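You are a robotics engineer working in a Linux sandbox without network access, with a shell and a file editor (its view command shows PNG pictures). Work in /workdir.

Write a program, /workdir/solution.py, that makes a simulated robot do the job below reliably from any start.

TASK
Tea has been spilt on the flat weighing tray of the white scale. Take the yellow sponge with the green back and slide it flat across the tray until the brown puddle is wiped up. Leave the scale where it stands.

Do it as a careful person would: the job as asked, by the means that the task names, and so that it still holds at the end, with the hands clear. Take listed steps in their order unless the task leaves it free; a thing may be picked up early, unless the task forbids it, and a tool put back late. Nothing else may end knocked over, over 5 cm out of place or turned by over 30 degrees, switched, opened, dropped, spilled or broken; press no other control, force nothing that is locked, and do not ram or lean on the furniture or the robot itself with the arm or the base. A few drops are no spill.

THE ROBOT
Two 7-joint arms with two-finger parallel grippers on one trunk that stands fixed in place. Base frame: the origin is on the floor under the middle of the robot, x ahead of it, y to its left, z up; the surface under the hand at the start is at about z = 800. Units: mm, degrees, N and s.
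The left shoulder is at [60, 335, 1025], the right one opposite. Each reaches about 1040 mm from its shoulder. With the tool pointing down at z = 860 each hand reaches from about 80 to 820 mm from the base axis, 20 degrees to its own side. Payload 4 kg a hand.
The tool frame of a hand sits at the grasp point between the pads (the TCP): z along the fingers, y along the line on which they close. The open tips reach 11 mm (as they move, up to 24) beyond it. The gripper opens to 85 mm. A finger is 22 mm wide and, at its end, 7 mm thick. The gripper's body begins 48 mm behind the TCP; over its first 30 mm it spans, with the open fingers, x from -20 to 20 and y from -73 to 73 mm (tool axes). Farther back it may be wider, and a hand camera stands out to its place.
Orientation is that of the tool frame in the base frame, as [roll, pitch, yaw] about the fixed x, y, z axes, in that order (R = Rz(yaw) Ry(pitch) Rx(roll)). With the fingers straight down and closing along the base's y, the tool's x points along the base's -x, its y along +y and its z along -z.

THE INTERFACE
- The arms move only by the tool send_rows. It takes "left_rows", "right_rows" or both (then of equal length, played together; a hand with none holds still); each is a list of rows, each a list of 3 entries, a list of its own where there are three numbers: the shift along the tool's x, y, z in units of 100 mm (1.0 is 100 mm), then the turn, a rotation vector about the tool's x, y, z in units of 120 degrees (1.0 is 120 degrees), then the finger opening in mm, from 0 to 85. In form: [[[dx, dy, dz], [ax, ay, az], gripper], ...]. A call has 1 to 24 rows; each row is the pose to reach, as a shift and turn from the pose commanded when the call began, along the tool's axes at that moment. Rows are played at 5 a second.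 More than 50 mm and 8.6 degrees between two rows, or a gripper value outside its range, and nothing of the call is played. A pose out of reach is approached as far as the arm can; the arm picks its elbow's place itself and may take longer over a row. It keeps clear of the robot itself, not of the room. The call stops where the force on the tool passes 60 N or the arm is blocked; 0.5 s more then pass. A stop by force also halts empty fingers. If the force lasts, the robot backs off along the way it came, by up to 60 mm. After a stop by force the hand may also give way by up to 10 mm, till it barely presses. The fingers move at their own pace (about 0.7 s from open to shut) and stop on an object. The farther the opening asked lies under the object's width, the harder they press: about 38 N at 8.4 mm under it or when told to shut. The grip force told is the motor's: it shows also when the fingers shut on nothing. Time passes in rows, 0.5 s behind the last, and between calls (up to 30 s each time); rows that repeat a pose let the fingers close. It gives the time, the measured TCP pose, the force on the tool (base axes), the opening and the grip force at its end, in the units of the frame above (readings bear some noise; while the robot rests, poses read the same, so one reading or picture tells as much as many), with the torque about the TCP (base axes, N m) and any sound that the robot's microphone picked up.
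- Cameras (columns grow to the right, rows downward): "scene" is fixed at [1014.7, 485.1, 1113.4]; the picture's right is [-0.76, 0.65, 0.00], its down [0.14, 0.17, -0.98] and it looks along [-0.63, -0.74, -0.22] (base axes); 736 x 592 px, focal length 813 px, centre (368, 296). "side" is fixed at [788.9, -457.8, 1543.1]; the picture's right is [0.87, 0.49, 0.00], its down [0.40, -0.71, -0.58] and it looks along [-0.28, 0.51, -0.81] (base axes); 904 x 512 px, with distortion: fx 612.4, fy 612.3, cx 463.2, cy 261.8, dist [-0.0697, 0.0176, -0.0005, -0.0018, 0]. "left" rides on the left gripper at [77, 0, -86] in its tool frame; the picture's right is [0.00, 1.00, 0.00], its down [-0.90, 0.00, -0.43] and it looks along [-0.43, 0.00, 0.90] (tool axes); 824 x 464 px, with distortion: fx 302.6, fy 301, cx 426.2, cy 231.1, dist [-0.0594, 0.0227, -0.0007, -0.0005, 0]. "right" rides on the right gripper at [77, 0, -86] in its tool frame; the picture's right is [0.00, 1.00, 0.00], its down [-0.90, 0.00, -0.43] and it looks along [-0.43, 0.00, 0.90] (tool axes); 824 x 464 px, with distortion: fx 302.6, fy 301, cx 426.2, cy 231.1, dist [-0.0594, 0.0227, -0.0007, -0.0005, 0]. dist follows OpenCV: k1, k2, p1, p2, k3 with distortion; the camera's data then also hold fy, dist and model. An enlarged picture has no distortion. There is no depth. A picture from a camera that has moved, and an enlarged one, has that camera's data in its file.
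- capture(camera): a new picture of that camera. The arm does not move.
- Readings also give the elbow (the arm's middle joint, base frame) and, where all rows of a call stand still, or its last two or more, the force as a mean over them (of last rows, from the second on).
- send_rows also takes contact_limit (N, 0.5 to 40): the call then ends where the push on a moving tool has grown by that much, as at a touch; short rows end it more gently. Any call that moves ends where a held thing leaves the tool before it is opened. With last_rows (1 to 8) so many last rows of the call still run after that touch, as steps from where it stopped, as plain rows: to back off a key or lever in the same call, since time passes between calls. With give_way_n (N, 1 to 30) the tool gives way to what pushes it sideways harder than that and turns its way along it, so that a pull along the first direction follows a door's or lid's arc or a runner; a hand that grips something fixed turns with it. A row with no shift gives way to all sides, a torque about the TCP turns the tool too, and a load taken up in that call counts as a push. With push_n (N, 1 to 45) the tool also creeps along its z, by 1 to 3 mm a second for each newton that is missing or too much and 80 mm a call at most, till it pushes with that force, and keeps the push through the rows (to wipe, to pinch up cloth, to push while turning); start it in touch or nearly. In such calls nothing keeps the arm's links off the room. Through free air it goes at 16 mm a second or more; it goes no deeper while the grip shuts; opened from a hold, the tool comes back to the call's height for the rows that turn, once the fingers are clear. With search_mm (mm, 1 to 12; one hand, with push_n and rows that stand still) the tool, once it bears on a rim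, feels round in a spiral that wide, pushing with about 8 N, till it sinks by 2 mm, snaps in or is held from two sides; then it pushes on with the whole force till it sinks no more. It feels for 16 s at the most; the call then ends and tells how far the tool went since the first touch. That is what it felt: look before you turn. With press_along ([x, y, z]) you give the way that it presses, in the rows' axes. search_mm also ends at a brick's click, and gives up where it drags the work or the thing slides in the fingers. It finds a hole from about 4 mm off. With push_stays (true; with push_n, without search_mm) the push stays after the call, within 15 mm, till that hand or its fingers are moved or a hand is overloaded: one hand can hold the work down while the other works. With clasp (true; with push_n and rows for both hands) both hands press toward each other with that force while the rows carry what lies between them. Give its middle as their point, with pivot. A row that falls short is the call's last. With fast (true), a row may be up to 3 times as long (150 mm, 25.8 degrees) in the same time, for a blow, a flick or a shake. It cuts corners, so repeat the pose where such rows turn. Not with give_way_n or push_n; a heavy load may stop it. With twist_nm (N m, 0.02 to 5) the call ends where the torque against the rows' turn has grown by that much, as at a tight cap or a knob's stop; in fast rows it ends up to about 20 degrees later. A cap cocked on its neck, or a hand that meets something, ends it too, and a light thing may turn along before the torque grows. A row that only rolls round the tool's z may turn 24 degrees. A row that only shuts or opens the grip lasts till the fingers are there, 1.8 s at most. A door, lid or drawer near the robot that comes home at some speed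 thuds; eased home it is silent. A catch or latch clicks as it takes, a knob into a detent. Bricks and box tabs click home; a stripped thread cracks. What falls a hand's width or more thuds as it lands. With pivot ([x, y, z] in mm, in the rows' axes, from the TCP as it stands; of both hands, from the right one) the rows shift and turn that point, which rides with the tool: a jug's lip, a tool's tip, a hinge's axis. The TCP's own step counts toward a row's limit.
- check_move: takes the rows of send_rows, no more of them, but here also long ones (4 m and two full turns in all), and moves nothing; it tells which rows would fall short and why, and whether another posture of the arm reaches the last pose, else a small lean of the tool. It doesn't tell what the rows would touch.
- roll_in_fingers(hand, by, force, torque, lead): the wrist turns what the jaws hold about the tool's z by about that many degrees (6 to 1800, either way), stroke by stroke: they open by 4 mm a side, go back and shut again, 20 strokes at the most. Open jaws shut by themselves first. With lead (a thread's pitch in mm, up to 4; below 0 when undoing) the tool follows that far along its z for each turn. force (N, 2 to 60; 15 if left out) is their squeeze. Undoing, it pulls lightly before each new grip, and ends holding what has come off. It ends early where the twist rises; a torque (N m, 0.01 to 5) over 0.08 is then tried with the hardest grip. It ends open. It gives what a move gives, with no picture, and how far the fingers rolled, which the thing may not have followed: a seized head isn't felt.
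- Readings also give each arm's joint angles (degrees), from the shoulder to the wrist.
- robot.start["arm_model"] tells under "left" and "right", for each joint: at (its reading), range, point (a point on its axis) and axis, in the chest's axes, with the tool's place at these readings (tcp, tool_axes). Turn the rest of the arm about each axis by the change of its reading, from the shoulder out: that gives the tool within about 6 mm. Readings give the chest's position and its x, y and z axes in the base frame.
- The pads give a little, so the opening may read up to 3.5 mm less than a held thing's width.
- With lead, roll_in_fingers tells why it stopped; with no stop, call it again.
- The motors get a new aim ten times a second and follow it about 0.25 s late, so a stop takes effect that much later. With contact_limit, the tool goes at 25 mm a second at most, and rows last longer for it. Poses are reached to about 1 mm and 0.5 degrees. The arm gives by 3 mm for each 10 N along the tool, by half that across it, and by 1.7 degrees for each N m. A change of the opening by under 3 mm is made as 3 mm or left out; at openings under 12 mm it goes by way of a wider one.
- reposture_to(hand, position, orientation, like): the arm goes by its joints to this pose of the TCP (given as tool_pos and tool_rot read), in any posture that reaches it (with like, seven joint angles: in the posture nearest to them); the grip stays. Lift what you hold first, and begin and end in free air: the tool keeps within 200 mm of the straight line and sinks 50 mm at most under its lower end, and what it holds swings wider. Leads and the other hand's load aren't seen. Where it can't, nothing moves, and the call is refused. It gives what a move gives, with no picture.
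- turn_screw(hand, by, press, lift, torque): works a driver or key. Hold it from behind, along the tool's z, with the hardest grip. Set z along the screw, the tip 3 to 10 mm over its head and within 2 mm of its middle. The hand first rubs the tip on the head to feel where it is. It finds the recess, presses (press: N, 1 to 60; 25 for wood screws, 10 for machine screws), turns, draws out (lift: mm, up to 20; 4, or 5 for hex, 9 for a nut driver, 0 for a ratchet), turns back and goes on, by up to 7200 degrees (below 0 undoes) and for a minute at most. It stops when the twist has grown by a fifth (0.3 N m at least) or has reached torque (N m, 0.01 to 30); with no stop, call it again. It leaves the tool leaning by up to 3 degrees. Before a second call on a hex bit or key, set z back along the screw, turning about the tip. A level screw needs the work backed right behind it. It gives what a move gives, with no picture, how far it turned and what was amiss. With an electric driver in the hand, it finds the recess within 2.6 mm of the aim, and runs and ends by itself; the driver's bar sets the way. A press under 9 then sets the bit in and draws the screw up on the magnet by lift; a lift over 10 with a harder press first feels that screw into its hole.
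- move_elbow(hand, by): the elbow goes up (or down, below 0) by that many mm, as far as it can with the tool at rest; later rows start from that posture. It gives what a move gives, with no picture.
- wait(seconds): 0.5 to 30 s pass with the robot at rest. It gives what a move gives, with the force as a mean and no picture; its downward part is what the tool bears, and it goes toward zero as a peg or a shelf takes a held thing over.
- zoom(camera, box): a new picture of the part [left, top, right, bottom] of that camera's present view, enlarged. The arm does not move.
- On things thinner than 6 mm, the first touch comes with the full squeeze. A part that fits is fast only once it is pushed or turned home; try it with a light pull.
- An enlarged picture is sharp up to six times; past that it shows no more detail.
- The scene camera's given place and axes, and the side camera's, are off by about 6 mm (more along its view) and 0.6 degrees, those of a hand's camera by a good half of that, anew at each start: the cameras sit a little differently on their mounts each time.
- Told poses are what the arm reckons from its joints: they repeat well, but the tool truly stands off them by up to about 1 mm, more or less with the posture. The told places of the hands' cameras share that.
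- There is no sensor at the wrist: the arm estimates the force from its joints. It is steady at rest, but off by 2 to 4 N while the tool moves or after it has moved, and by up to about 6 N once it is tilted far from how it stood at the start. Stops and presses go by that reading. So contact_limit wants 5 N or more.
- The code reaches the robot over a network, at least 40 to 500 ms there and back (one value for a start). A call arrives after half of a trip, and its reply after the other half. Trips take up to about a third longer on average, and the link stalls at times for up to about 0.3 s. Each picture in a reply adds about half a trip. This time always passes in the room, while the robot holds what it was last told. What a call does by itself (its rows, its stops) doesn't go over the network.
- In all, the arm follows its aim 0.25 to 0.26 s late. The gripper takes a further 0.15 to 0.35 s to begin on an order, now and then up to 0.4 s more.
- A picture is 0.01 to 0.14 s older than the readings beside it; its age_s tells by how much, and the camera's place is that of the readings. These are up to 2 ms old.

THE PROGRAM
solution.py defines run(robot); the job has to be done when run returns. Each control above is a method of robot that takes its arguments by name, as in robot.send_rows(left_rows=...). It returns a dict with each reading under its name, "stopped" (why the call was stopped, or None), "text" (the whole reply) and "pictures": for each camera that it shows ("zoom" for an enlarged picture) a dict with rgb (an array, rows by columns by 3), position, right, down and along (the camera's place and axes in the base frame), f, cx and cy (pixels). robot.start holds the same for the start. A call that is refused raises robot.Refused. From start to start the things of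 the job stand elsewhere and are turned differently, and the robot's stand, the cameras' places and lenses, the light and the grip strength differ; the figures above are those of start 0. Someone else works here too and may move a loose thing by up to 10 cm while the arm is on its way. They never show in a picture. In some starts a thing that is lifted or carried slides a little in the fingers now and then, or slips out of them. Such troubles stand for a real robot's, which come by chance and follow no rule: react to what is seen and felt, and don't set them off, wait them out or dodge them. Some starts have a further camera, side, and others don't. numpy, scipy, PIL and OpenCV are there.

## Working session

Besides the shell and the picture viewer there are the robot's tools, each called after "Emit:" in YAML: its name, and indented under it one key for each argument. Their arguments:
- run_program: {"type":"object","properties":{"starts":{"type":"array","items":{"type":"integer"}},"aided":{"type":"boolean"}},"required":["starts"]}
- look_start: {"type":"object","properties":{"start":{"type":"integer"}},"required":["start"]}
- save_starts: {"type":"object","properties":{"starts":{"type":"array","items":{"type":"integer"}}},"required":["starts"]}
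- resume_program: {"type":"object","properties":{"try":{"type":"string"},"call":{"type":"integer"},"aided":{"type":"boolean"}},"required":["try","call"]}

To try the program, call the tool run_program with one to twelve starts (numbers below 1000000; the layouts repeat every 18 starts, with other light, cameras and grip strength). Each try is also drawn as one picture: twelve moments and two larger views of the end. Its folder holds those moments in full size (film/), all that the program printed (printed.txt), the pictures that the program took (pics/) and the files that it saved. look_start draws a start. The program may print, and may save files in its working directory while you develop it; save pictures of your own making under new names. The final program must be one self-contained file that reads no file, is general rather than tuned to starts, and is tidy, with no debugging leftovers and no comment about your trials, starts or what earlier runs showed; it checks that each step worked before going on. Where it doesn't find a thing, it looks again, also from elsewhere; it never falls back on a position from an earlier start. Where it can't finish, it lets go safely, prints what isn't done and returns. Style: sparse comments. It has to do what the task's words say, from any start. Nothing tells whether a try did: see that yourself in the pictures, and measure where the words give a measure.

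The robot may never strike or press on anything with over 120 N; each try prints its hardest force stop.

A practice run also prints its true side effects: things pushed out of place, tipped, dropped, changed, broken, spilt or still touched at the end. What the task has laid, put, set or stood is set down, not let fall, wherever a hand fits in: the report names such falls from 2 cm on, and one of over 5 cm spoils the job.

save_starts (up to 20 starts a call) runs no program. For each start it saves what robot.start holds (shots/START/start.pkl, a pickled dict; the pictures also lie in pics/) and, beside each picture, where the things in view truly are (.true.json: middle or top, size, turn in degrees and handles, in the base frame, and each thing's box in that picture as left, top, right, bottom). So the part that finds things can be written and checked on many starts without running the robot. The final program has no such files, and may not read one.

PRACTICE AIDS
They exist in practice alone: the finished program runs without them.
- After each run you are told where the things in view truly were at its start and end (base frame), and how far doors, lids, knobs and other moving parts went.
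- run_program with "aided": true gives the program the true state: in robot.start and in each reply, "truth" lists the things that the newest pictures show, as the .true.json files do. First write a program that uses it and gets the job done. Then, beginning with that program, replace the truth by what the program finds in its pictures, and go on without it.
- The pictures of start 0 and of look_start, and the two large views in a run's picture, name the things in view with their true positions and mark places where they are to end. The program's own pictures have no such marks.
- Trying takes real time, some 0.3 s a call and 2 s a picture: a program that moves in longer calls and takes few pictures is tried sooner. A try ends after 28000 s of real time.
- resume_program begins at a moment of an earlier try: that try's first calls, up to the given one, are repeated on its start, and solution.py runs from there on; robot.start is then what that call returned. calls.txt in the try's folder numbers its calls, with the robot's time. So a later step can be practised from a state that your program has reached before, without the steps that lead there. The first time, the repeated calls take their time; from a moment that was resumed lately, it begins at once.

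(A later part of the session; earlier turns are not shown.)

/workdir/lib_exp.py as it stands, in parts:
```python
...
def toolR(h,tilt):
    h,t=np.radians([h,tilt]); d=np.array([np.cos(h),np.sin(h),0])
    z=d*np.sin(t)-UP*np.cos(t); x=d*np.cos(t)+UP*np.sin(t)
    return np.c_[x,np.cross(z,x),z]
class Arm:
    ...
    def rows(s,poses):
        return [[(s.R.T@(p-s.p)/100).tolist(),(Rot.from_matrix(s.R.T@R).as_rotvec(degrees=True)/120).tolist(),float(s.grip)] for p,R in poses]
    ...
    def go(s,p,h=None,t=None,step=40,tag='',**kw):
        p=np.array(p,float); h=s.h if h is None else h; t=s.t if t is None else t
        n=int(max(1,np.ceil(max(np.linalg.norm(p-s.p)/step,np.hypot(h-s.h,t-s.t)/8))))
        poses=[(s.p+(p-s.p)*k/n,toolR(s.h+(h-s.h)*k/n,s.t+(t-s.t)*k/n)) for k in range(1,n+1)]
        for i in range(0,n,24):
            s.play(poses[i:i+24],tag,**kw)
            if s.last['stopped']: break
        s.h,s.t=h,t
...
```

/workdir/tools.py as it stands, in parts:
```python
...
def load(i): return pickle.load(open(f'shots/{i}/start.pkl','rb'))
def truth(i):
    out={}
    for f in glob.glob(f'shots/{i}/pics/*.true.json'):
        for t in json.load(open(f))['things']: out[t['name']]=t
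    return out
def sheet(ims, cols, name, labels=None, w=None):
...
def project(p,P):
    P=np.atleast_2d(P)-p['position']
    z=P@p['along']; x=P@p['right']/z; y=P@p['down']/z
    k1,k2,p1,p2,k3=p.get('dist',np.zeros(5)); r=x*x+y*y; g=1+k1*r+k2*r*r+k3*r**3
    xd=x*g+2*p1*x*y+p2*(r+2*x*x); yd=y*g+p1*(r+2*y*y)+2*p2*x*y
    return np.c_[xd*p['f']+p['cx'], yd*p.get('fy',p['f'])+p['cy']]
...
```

```bash
cd /workdir; cat >> tools.py <<'EOF'
ALL=list(range(18))+list(range(100,120))
EOF
python3 -c "
from tools import *
G=[];Y=[]
for i in ALL:
    s=load(i); p=s['pictures']['right']; T=np.array(s['right_tool_pos']); R=Rot.from_euler('xyz',s['right_tool_rot'],degrees=True).as_matrix()
    t=truth(i); c=np.array(t['sponge']['centre'],float)
    al=R.T@p['along']
    print(i,len(s['pictures']),p['rgb'].shape[:2],p['f'],round(p['cy']),(R.T@(p['position']-T)).round(),round(np.degrees(np.arctan2(-al[0],al[2])),1),p.get('model'),p.get('dist',[0])[0],c[:2])
    for n,q in s['pictures'].items():
        uv=project(q,[[c[0],c[1],832]])[0].astype(int); h,w=q['rgb'].shape[:2]
        if 3<uv[0]<w-3 and 3<uv[1]<h-3:
            v=q['rgb'][uv[1]-2:uv[1]+3,uv[0]-2:uv[0]+3].reshape(-1,3).mean(0); G.append((i,n,v))
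r=np.array([[np.log((v[1]+4)/(v[0]+4)),np.log((v[1]+4)/(v[2]+4)),v[1]] for i,n,v in G])
print(np.percentile(r,[0,2,5,10,50,90,100],axis=0).round(2))
print([(i,n,v.round()) for (i,n,v),x in zip(G,r) if x[0]<.3 or x[1]<.15])
"
```

```text
0 4 (464, 824) 302.6 231 [ 76.  -0. -86.] 25.5 radial -0.0594 [ 588. -222.]
1 4 (464, 824) 302.6 231 [ 76.  -0. -86.] 25.5 radial -0.0594 [453. 196.]
2 4 (464, 824) 302.6 231 [ 78.  -0. -86.] 25.6 radial -0.0594 [430.  31.]
3 4 (464, 824) 302.6 231 [ 77.   1. -86.] 25.5 radial -0.0594 [439. -52.]
4 4 (464, 824) 302.6 231 [ 77.   0. -86.] 25.4 radial -0.0594 [399. -73.]
5 4 (464, 824) 302.6 231 [ 77.  -0. -86.] 25.4 radial -0.0594 [ 565. -172.]
6 4 (464, 824) 302.6 231 [ 76.  -1. -86.] 25.4 radial -0.0594 [481. 255.]
7 4 (464, 824) 302.6 231 [ 78.  -0. -86.] 25.5 radial -0.0594 [536.  99.]
8 4 (464, 824) 302.6 231 [ 77.   1. -86.] 25.5 radial -0.0594 [480. -71.]
9 4 (464, 824) 302.6 231 [ 77.   0. -86.] 25.5 radial -0.0594 [407. -20.]
10 4 (464, 824) 302.6 231 [ 76.  -0. -86.] 25.5 radial -0.0594 [424.  77.]
11 4 (464, 824) 302.6 231 [ 77.  -1. -86.] 25.5 radial -0.0594 [380.  21.]
12 4 (464, 824) 302.6 231 [ 78.   0. -86.] 25.5 radial -0.0594 [584.  76.]
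13 4 (464, 824) 302.6 231 [ 77.  -1. -86.] 25.5 radial -0.0594 [ 570. -193.]
14 4 (464, 824) 302.6 231 [ 77.  -1. -86.] 25.5 radial -0.0594 [509. -16.]
15 4 (464, 824) 302.6 231 [ 77.  -1. -86.] 25.6 radial -0.0594 [490. -68.]
16 4 (464, 824) 302.6 231 [ 76.  -0. -86.] 25.5 radial -0.0594 [ 382. -260.]
17 4 (464, 824) 302.6 231 [ 77.   0. -86.] 25.5 radial -0.0594 [ 421. -108.]
100 4 (464, 824) 302.6 231 [ 78.   0. -86.] 25.6 radial -0.0594 [424.  77.]
101 4 (464, 824) 302.6 231 [ 76.  -0. -86.] 25.5 radial -0.0594 [380.  21.]
102 4 (464, 824) 302.6 231 [ 78.  -0. -86.] 25.4 radial -0.0594 [584.  76.]
103 4 (464, 824) 302.6 231 [ 77.  -1. -86.] 25.5 radial -0.0594 [ 570. -193.]
104 4 (464, 824) 302.6 231 [ 77.  -1. -86.] 25.5 radial -0.0594 [509. -16.]
105 4 (464, 824) 302.6 231 [ 77.  -0. -86.] 25.5 radial -0.0594 [490. -68.]
106 4 (464, 824) 302.6 231 [ 77.   0. -86.] 25.5 radial -0.0594 [ 382. -260.]
107 4 (464, 824) 302.6 231 [ 76.   0. -86.] 25.6 radial -0.0594 [ 421. -108.]
108 4 (464, 824) 302.6 231 [ 76.  -1. -87.] 25.5 radial -0.0594 [ 588. -222.]
109 4 (464, 824) 302.6 231 [ 76.   0. -86.] 25.5 radial -0.0594 [453. 196.]
110 4 (464, 824) 302.6 231 [ 77.  -1. -86.] 25.5 radial -0.0594 [430.  31.]
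111 4 (464, 824) 302.6 231 [ 77.  -1. -86.] 25.4 radial -0.0594 [439. -52.]
112 4 (464, 824) 302.6 231 [ 77.   1. -86.] 25.5 radial -0.0594 [399. -73.]
113 4 (464, 824) 302.6 231 [ 76.  -1. -86.] 25.4 radial -0.0594 [ 565. -172.]
114 4 (464, 824) 302.6 231 [ 77.  -0. -86.] 25.5 radial -0.0594 [481. 255.]
115 4 (464, 824) 302.6 231 [ 77.  -1. -86.] 25.4 radial -0.0594 [536.  99.]
116 4 (464, 824) 302.6 231 [ 77.  -1. -86.] 25.4 radial -0.0594 [480. -71.]
117 4 (464, 824) 302.6 231 [ 77.  -1. -86.] 25.4 radial -0.0594 [407. -20.]
118 4 (464, 824) 302.6 231 [ 76.   0. -86.] 25.4 radial -0.0594 [424.  77.]
119 4 (464, 824) 302.6 231 [ 76.  -0. -86.] 25.5 radial -0.0594 [380.  21.]
[[1.0000e-02 1.2000e-01 5.9360e+01]
 [1.2000e-01 1.5000e-01 6.2800e+01]
 [1.8000e-01 1.6000e-01 7.1000e+01]
 [2.4000e-01 1.9000e-01 7.6040e+01]
 [4.4000e-01 3.4000e-01 1.0032e+02]
 [5.3000e-01 4.1000e-01 1.3788e+02]
 [6.3000e-01 4.8000e-01 1.7724e+02]]
[(0, 'scene', array([106., 129., 109.])), (1, 'scene', array([111., 145., 114.])), (2, 'scene', array([143., 145., 121.])), (3, 'scene', array([129., 167., 147.])), (4, 'scene', array([113., 139., 119.])), (5, 'scene', array([135., 162., 131.])), (6, 'scene', array([120., 146., 124.])), (7, 'scene', array([104., 133., 107.])), (8, 'scene', array([ 82., 111.,  94.])), (9, 'scene', array([114., 146., 126.])), (10, 'scene', array([130., 154., 136.])), (11, 'scene', array([101., 133., 109.])), (12, 'scene', array([100., 130., 101.])), (13, 'scene', array([77., 94., 72.])), (14, 'scene', array([62., 81., 63.])), (15, 'scene', array([116., 131., 103.])), (16, 'scene', array([114., 137., 112.])), (17, 'scene', array([76., 97., 84.])), (100, 'scene', array([106., 139., 115.])), (102, 'scene', array([113., 151., 129.])), (103, 'scene', array([69., 93., 68.])),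 (104, 'scene', array([111., 145., 117.])), (105, 'scene', array([109., 143., 116.])), (106, 'scene', array([108., 126., 101.])), (108, 'scene', array([104., 129., 104.])), (108, 'left', array([ 86., 111.,  85.])), (110, 'scene', array([125., 134., 108.])), (112, 'scene', array([126., 138., 106.])), (113, 'scene', array([75., 98., 81.])), (114, 'scene', array([ 92., 119.,  98.])), (115, 'scene', array([ 80., 106.,  84.])), (116, 'scene', array([138., 177., 134.])), (118, 'scene', array([ 79., 108.,  83.])), (119, 'scene', array([117., 157., 124.]))]
```

```bash
cd /workdir; cat lib_exp.py > solution.py; cat >> solution.py <<'EOF'
def run(robot):
    T={t['name']:t for t in robot.start['truth']} if isinstance(robot.start['truth'],list) else {t['name']:t for t in robot.start['truth']['things']}
    L,R=Arm(robot,'left'),Arm(robot,'right')
    L.go([400,335,1100],0,20); R.go([400,-335,1100],0,20)
    R.go([540,0,1020],0,40)
    r=robot.capture(camera='right'); tr=r['truth'] if isinstance(r['truth'],list) else r['truth']['things']
    for t in tr: T[t['name']]=t
    sp=T['sponge']; c=np.array(sp['centre']); k=np.array(sp['corners'])[:,:2]
    e=max([k[1]-k[0],k[2]-k[1]],key=np.linalg.norm); a=(np.degrees(np.arctan2(e[1],e[0]))+90)%180-90
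    sc=np.array(T['kraft sample tray']['centre'][:2])+[10,-280]
    print('TRUTH',c,a,sc)
    print({k:v for k,v in robot.check_move(right_rows=R.rows([(np.array([c[0],c[1],828]),toolR(a,0))])).items() if k!='truth'})
    A=R
    if c[1]>0:
        R.go([400,-335,1100],0,20); A=L
    A.go([c[0],c[1],920],a,0); robot.capture(camera=A.hand)
    A.go([c[0],c[1],865]); r=robot.capture(camera=A.hand)
    tr=r['truth'] if isinstance(r['truth'],list) else r['truth']['things']
    print('NOW',[t['centre'] for t in tr if t['name']=='sponge'])
    A.go([c[0],c[1],960])
    h=18 if A is R else -18
    A.go([sc[0]-215,sc[1],920],h,40)
    A.go([sc[0]-215,sc[1],863],h,40,step=20)
    A.grip=45
    A.go([sc[0]-150,sc[1],868],h,50,step=20); robot.capture(camera=A.hand)
EOF
sed -i "s/^        print(tag,'cmd'.*/        print(s.hand,'cmd',s.p.round(),'err',(s.g('tool_pos')-s.p).round(1),'j',s.g('joint angles').round(),s.last['stopped'],'t',s.last['time_s'])/" solution.py
sed -i "s/^    A.go(\[sc\[0\]-215,sc\[1\],863\].*/    A.go([sc[0]-215,sc[1],868],h,40,step=20)/" solution.py
```

```text
(no output)
```

Emit:
run_program:
  starts: [6,9,16]
  aided: true

```text
start 6: the program ran to its end; ended at 29 s after 15 calls; force stops 0; side effects: sponge was laid on the spill, not wiped over it; picture: runs/005_start6/film.png
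truly, at the start (base frame, mm): sponge middle [481.0, 255.0, 816.0]; prussian blue cord spool middle [803.0, 318.0, 922.0], turned -90.0 degrees; whale-fall blue cord spool middle [803.0, 289.0, 922.0], turned -90.0 degrees; iceland blue cord spool middle [803.0, 348.0, 922.0], turned -90.0 degrees; jade blue cord spool middle [803.0, 259.0, 922.0], turned -90.0 degrees; wrapped dusky rose spool middle [750.0, 358.0, 815.0], turned -17.0 degrees; wave blue cord spool middle [832.0, 318.0, 956.0], turned -90.0 degrees; kraft sample tray middle [820.0, 280.0, 944.0], turned -90.0 degrees; moonlight blue cord spool middle [832.0, 288.0, 956.0], turned -90.0 degrees; sea blue cord spool middle [832.0, 347.0, 956.0], turned -90.0 degrees; wrapped striped spool middle [757.0, 232.0, 813.0], turned -106.0 degrees; bench scale tare button middle [744.0, -55.0, 819.0], slid to -0.0 (shut 0.0, open 2.0); wrapped purple cone middle [788.0, 265.0, 815.0], turned -100.0 degrees; wrapped lilac spool middle [727.0, 491.0, 814.0], turned 174.0 degrees; slate twin pack middle [770.0, 186.0, 814.0], turned -110.0 degrees; mailing box lid middle [756.0, -200.0, 842.0], turned to -0.0 degrees (shut 0.0, open 115.0)
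truly, at the end (base frame, mm): sponge middle [481.0, 255.0, 816.0]; bench scale tare button middle [744.0, -55.0, 819.0], slid to -0.0 (shut 0.0, open 2.0); bench scale middle [830.0, 0.0, 809.0], turned -90.0 degrees; navy twin pack middle [762.0, 140.0, 814.0], turned -93.0 degrees; slate twin pack middle [770.0, 186.0, 814.0], turned -110.0 degrees; mailing box lid middle [756.0, -200.0, 842.0], turned to -0.0 degrees (shut 0.0, open 115.0); kraft mailing box middle [765.0, -200.0, 821.0], turned -90.0 degrees; wrapped slate spool middle [860.0, 138.0, 814.0], turned -86.0 degrees; wrapped striped spool middle [757.0, 232.0, 813.0], turned -106.0 degrees; wrapped red and teal spool middle [821.0, 224.0, 818.0], turned -103.0 degrees; wrapped ink spool middle [890.0, 177.0, 814.0], turned 98.0 degrees; wrapped purple cone middle [788.0, 265.0, 815.0], turned -100.0 degrees; wrapped pine spool middle [927.0, 133.0, 814.0], turned -76.0 degrees; jade blue cord spool middle [803.0, 259.0, 922.0], turned -90.0 degrees; wrapped garnet spool middle [865.0, 250.0, 815.0], turned -103.0 degrees; whale-fall blue cord spool middle [803.0, 289.0, 922.0], turned -90.0 degrees
truly, parts that move: bench scale tare button slides from 0 (shut) to 2 (open) mm: -0 at the start, -0 to -0 on the way, -0 at the end; mailing box lid turns from 0 (shut) to 115 (open) degrees: -0 at the start, -0 to -0 on the way, -0 at the end
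left cmd [ 400.  335. 1100.] err [-0.2  0.   0.2] j [-77. -20. -50. 108. -26.  68.  32.] None t 5.2
right cmd [ 400. -335. 1100.] err [-0.1 -0.3  0.6] j [ -0. -11.   1. 109.  -0.  61.   1.] None t 10.5
right cmd [ 540.    0. 1020.] err [-0.1  0.5 -0.3] j [ 35.  24. -20.  97.  57.  48. -88.] None t 13.3
TRUTH [481. 255. 816.] 80.3266445675965 [830.   0.]
{'stopped': None, 'text': 'every row is in reach', 'every row is in reach': '', 'pictures': {}}
right cmd [ 400. -335. 1100.] err [-0.5  0.3  0.4] j [ -1. -11.   0. 109.  -1.  61.   2.] None t 16.4
left cmd [481. 255. 920.] err [-0.2 -0.1  0. ] j [-126.  -52.  -93.  100.  -52.   82.  -39.] None t 19.2
left cmd [481. 255. 865.] err [-0.2  0.  -0.3] j [-127.  -56.  -98.  104.  -58.   76.  -35.] None t 20.6
NOW [[481.0, 255.0, 816.0]]
left cmd [481. 255. 960.] err [-0.1 -0.1  0.7] j [-125.  -49.  -90.   96.  -49.   86.  -41.] None t 22.0
left cmd [615.   0. 920.] err [-0.4 -0.4 -0.3] j [-117.  -40. -134.  100.  -67.   18.   43.] None t 25.5
left cmd [615.   0. 868.] err [ 0.1  0.2 -0.1] j [-126.  -42. -149.  103.  -91.    8.   69.] None t 26.9
left cmd [680.   0. 868.] err [-0.4  0.3  1. ] j [-119.  -55. -128.  100. -127.   26.   94.] None t 28.6

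start 9: the program ran to its end; ended at 23 s after 14 calls; force stops 0; side effects: sponge was laid on the spill, not wiped over it; picture: runs/005_start9/film.png
truly, at the start (base frame, mm): sponge middle [407.0, -20.0, 816.0]; jade blue cord spool middle [703.0, 209.0, 922.0], turned -90.0 degrees; whale-fall blue cord spool middle [703.0, 239.0, 922.0], turned -90.0 degrees; kraft sample tray middle [720.0, 230.0, 944.0], turned -90.0 degrees; prussian blue cord spool middle [703.0, 268.0, 922.0], turned -90.0 degrees; moonlight blue cord spool middle [732.0, 238.0, 956.0], turned -90.0 degrees; mailing box lid middle [656.0, -250.0, 842.0], turned to -0.0 degrees (shut 0.0, open 115.0); wrapped striped spool middle [657.0, 182.0, 813.0], turned -106.0 degrees; wave blue cord spool middle [732.0, 268.0, 956.0], turned -90.0 degrees; iceland blue cord spool middle [703.0, 298.0, 922.0], turned -90.0 degrees; navy twin pack middle [662.0, 90.0, 814.0], turned -93.0 degrees; bench scale tare button middle [644.0, -105.0, 819.0], slid to -0.0 (shut 0.0, open 2.0); slate twin pack middle [670.0, 137.0, 814.0], turned -110.0 degrees; sea blue cord spool middle [732.0, 297.0, 956.0], turned -90.0 degrees; wrapped purple cone middle [688.0, 216.0, 815.0], turned -100.0 degrees; kraft mailing box middle [665.0, -250.0, 821.0], turned -90.0 degrees
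truly, at the end (base frame, mm): sponge middle [407.0, -20.0, 816.0]; bench scale tare button middle [644.0, -105.0, 819.0], slid to -0.0 (shut 0.0, open 2.0); bench scale middle [730.0, -50.0, 809.0], turned -90.0 degrees; navy twin pack middle [662.0, 90.0, 814.0], turned -93.0 degrees; slate twin pack middle [670.0, 137.0, 814.0], turned -110.0 degrees; mailing box lid middle [656.0, -250.0, 842.0], turned to -0.0 degrees (shut 0.0, open 115.0); kraft mailing box middle [665.0, -250.0, 821.0], turned -90.0 degrees; wrapped slate spool middle [760.0, 89.0, 814.0], turned -86.0 degrees; wrapped striped spool middle [657.0, 182.0, 813.0], turned -106.0 degrees; wrapped red and teal spool middle [721.0, 174.0, 818.0], turned -103.0 degrees; wrapped ink spool middle [790.0, 127.0, 814.0], turned 98.0 degrees; wrapped purple cone middle [688.0, 216.0, 815.0], turned -100.0 degrees; wrapped pine spool middle [827.0, 83.0, 814.0], turned -76.0 degrees; jade blue cord spool middle [703.0, 209.0, 922.0], turned -90.0 degrees; wrapped garnet spool middle [765.0, 200.0, 815.0], turned -103.0 degrees; whale-fall blue cord spool middle [703.0, 239.0, 922.0], turned -90.0 degrees
truly, parts that move: mailing box lid turns from 0 (shut) to 115 (open) degrees: -0 at the start, -0 to -0 on the way, -0 at the end; bench scale tare button slides from 0 (shut) to 2 (open) mm: -0 at the start, -0 to -0 on the way, -0 at the end; spray bottle trigger turns from 0 (shut) to 20 (open) degrees: -0 at the start, -0 to -0 on the way, -0 at the end
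left cmd [ 400.  335. 1100.] err [-0.1  0.5 -0.1] j [-17. -10. -12. 109.  -4.  62.   6.] None t 5.2
right cmd [ 400. -335. 1100.] err [0.4 0.2 0.3] j [-47. -12. -34. 108. -12.  63.  16.] None t 10.4
right cmd [ 540.    0. 1020.] err [0.4 0.2 0.1] j [ -91.  -38. -110.   96.  -24.   35.  -20.] None t 13.8
TRUTH [407. -20. 816.] 28.55962047831983 [730. -50.]
{'stopped': None, 'text': 'every row is in reach', 'every row is in reach': '', 'pictures': {}}
right cmd [407. -20. 920.] err [-0.2  0.1  0.2] j [-113.  -34. -136.   93.  -26.   64.   13.] None t 16.2
right cmd [407. -20. 865.] err [-0.2  0.2 -0.3] j [-114.  -39. -138.   97.  -30.   56.   16.] None t 17.3
NOW [[407.0, -20.0, 816.0]]
right cmd [407. -20. 960.] err [-0.1  0.3  0.1] j [-112.  -31. -135.   89.  -23.   69.   10.] None t 18.6
right cmd [515. -50. 920.] err [ 0.4 -0.2  0.2] j [-128.  -24. -159.  122.  -46.   -3.   29.] None t 20.6
right cmd [515. -50. 868.] err [ 0.2 -0.4  0.2] j [-139.  -30. -172.  125.  -30.  -15.   14.] None t 21.8
right cmd [580. -50. 868.] err [0.1 0.7 0. ] j [-141.  -37. -169.  123.  -10.  -28.   -4.] None t 23.1

start 16: the program ran to its end; ended at 21 s after 14 calls; force stops 0; side effects: sponge was laid on the spill, not wiped over it; picture: runs/005_start16/film.png
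truly, at the start (base frame, mm): sponge middle [382.0, -260.0, 816.0]; spray bottle trigger middle [488.0, -607.0, 1025.0], turned to -0.0 degrees (shut 0.0, open 20.0); red cord sample sachet middle [650.0, -365.0, 801.0], turned -86.0 degrees; green cord sample sachet middle [640.0, -445.0, 801.0], turned -96.0 degrees; mailing box lid middle [656.0, -200.0, 842.0], turned to -0.0 degrees (shut 0.0, open 115.0); spray bottle middle [520.0, -625.0, 935.0], turned -30.0 degrees; kraft mailing box middle [665.0, -200.0, 821.0], turned -90.0 degrees; jade blue cord spool middle [703.0, 259.0, 922.0], turned -90.0 degrees; yellow cord sample sachet middle [650.0, -525.0, 801.0], turned -81.0 degrees; navy twin pack middle [662.0, 140.0, 814.0], turned -93.0 degrees; whale-fall blue cord spool middle [703.0, 289.0, 922.0], turned -90.0 degrees; kraft sample tray middle [720.0, 280.0, 944.0], turned -90.0 degrees; slate twin pack middle [670.0, 186.0, 814.0], turned -110.0 degrees; wrapped striped spool middle [657.0, 232.0, 813.0], turned -106.0 degrees; bench scale tare button middle [644.0, -55.0, 819.0], slid to -0.0 (shut 0.0, open 2.0); wrapped purple cone middle [688.0, 265.0, 815.0], turned -100.0 degrees
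truly, at the end (base frame, mm): sponge middle [382.0, -260.0, 816.0]; whale-fall blue cord spool middle [703.0, 289.0, 922.0], turned -90.0 degrees; jade blue cord spool middle [703.0, 259.0, 922.0], turned -90.0 degrees; sea blue cord spool middle [732.0, 347.0, 956.0], turned -90.0 degrees; kraft sample tray middle [720.0, 280.0, 944.0], turned -90.0 degrees; wrapped dusky rose spool middle [650.0, 358.0, 815.0], turned -17.0 degrees; spray bottle trigger middle [488.0, -607.0, 1025.0], turned to -0.0 degrees (shut 0.0, open 20.0); spray bottle middle [520.0, -625.0, 935.0], turned -30.0 degrees; wrapped lilac spool middle [627.0, 491.0, 814.0], turned 174.0 degrees; wrapped striped spool middle [657.0, 232.0, 813.0], turned -106.0 degrees; wrapped purple cone middle [688.0, 265.0, 815.0], turned -100.0 degrees; purple twin pack middle [703.0, 301.0, 814.0], turned -110.0 degrees; slate twin pack middle [670.0, 186.0, 814.0], turned -110.0 degrees; wrapped coral spool middle [638.0, 536.0, 814.0], turned 72.0 degrees; clear pack of orange cord middle [687.0, 464.0, 815.0], turned -90.0 degrees; green cord sample sachet middle [640.0, -445.0, 801.0], turned -96.0 degrees
truly, parts that move: spray bottle trigger turns from 0 (shut) to 20 (open) degrees: -0 at the start, -0 to -0 on the way, -0 at the end; mailing box lid turns from 0 (shut) to 115 (open) degrees: -0 at the start, -0 to -0 on the way, -0 at the end; bench scale tare button slides from 0 (shut) to 2 (open) mm: -0 at the start, -0 to -0 on the way, -0 at the end; sealer arm turns from 0 (shut) to 24 (open) degrees: -0 at the start, -0 to -0 on the way, -0 at the end; sealer timer dial turns from -90 (shut) to 90 (open) degrees: -90 at the start, -90 to -90 on the way, -90 at the end
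left cmd [ 400.  335. 1100.] err [-0.6 -0.1  0.2] j [-10. -10.  -7. 109.  -3.  62.   4.] None t 5.3
right cmd [ 400. -335. 1100.] err [ 48.9  -9.6 -40.4] j [  41.   55.  116.   90.  -52.  117. -175.] None t 7.5
right cmd [ 540.    0. 1020.] err [-303.  -386.   -27.7] j [  39.   42.  118.  123.  -27.   98. -147.] None t 9.7
TRUTH [ 382. -260.  816.] -9.673355432403469 [730.   0.]
{'stopped': None, 'text': 'right hand would fall short: row 1 (row 1: joint 7 at its end (1 is at the shoulder); short by 41.0 mm and 5.0 degrees; another posture of the arm reaches the last pose)', 'right hand would fall short': 'row 1 (row 1: joint 7 at its end (1 is at the shoulder); short by 41.0 mm and 5.0 degrees; another posture of the arm reaches the last pose)', 'pictures': {}}
right cmd [ 382. -260.  920.] err [ 143.  -151.4   39.2] j [  34.   88.  137.  102.  -80.  118. -176.] None t 12.9
right cmd [ 382. -260.  865.] err [ 148.8 -160.3   56.5] j [  32.   93.  136.  105.  -85.  118. -175.] None t 14.3
NOW [[382.0, -260.0, 816.0]]
right cmd [ 382. -260.  960.] err [ 132.4 -136.5   52.1] j [  36.   80.  138.   98.  -74.  118. -176.] None t 16.0
right cmd [515.   0. 920.] err [-281.4 -436.1   12.6] j [  26.   57.  106.  122.  -32.   93. -123.] None t 18.3
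right cmd [515.   0. 868.] err [-272.3 -449.5   14.7] j [  21.   62.   99.  123.  -39.   89. -122.] None t 19.5
right cmd [580.   0. 868.] err [-370.  -397.1   -4.3] j [  23.   66.   94.  128.  -37.   91. -122.] None t 21.0
```

```bash
cd /workdir; python3 -c "
from tools import *
for i in ALL[:24]:
    s=load(i); print(i,np.round(s['left_joint angles']).astype(int),np.round(s['left_elbow']).astype(int),'|',np.round(s['right_joint angles']).astype(int),np.round(s['right_elbow']).astype(int))
fs=[]
for d in ['005_start6','005_start9']:
    fs+=[f for f in sorted(glob.glob(f'runs/{d}/pics/*.png')) if '000_' not in f]
fs=[fs[i] for i in (0,1,2,3,4,7)]
sheet([cv2.imread(f)[:,:,::-1] for f in fs],3,'viz/a.png',[f[9:] for f in fs],w=600)
"
```

```text
0 [  4  27 -26  76  12  79 151] [ 251  324 1400] | [-48  36 -88  91  36  89 139] [ 216 -518 1367]
1 [  38   21   61   80  -18   89 -158] [ 188  240 1415] | [  0  33 -40  73  21  80 142] [ 286 -336 1380]
2 [ -7  18 -25  82   8  82 163] [ 186  352 1426] | [  2  17 -32  80   9  86 146] [ 178 -332 1429]
3 [ -6  29 -42  75  19  82 146] [ 260  358 1394] | [-30  28 -63  86  25  82 146] [ 223 -434 1399]
4 [ 10  15 -21  77   5  89 150] [ 166  317 1432] | [-44  27 -78  80  26  93 149] [ 184 -466 1403]
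5 [ 18  22 -20  72   7  88 142] [ 208  287 1417] | [  36   28   63   84  -25   83 -153] [ 229 -216 1393]
6 [-48  32 -84  89  31  88 144] [ 195  497 1387] | [ 24  23 -17  65   7  92 141] [ 213 -269 1412]
7 [-32  24 -78  86  24  89 135] [ 196  427 1411] | [  3  22 -38  81  13  82 139] [ 213 -328 1417]
8 [ -2  19 -42  76  13  89 142] [ 195  341 1423] | [124 -27  78  93  26  92 134] [ 171 -477 1404]
9 [  4  18 -32  84   9  81 145] [ 188  328 1426] | [-21  19 -59  89  16  81 141] [ 182 -386 1424]
10 [ -8  20 -48  81  14  85 141] [ 195  356 1423] | [-16  30 -55  77  24  85 143] [ 257 -395 1391]
11 [  4  16 -30  81   8  85 147] [ 174  329 1430] | [ -4  19 -41  86  13  79 142] [ 194 -346 1423]
12 [139 -47  82  90  47  96 126] [ 298  520 1316] | [-13  17 -47  88  12  80 145] [ 173 -364 1429]
13 [  6  18 -30  79   9  86 145] [ 186  323 1426] | [120 -38  80  96  37  91 139] [ 193 -544 1362]
14 [ -8  15 -40  86  10  82 147] [ 164  352 1432] | [  3  18 -33  76  10  89 145] [ 185 -329 1427]
15 [ -5  14 -35  85   8  83 149] [ 159  344 1433] | [-15  30 -51  80  23  81 144] [ 255 -389 1393]
16 [ 12  20 -26  76   9  86 142] [ 203  305 1420] | [  46   27   75   92  -26   82 -149] [ 204 -194 1396]
17 [  8  19 -28  86   9  77 144] [ 197  318 1423] | [-32  21 -73  87  20  87 139] [ 178 -416 1420]
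100 [138 -39  95  93  39  84 134] [ 260  493 1357] | [-23  18 -60  89  16  82 142] [ 175 -388 1425]
101 [-10  23 -33  86  13  75 156] [ 216  364 1414] | [-18  32 -55  84  26  78 142] [ 262 -406 1386]
102 [ -8  21 -50  84  16  82 138] [ 206  359 1418] | [-27  34 -65  88  31  78 139] [ 258 -443 1379]
103 [ 12  35 -28  67  16  82 142] [ 297  285 1370] | [-44  36 -86  90  36  88 138] [ 227 -508 1368]
104 [-22  30 -47  83  22  77 153] [ 251  414 1390] | [-26  30 -60  88  26  77 144] [ 242 -429 1391]
105 [ -1  27 -32  76  14  81 150] [ 248  340 1401] | [-26  30 -65  79  27  87 143] [ 243 -428 1391]
```

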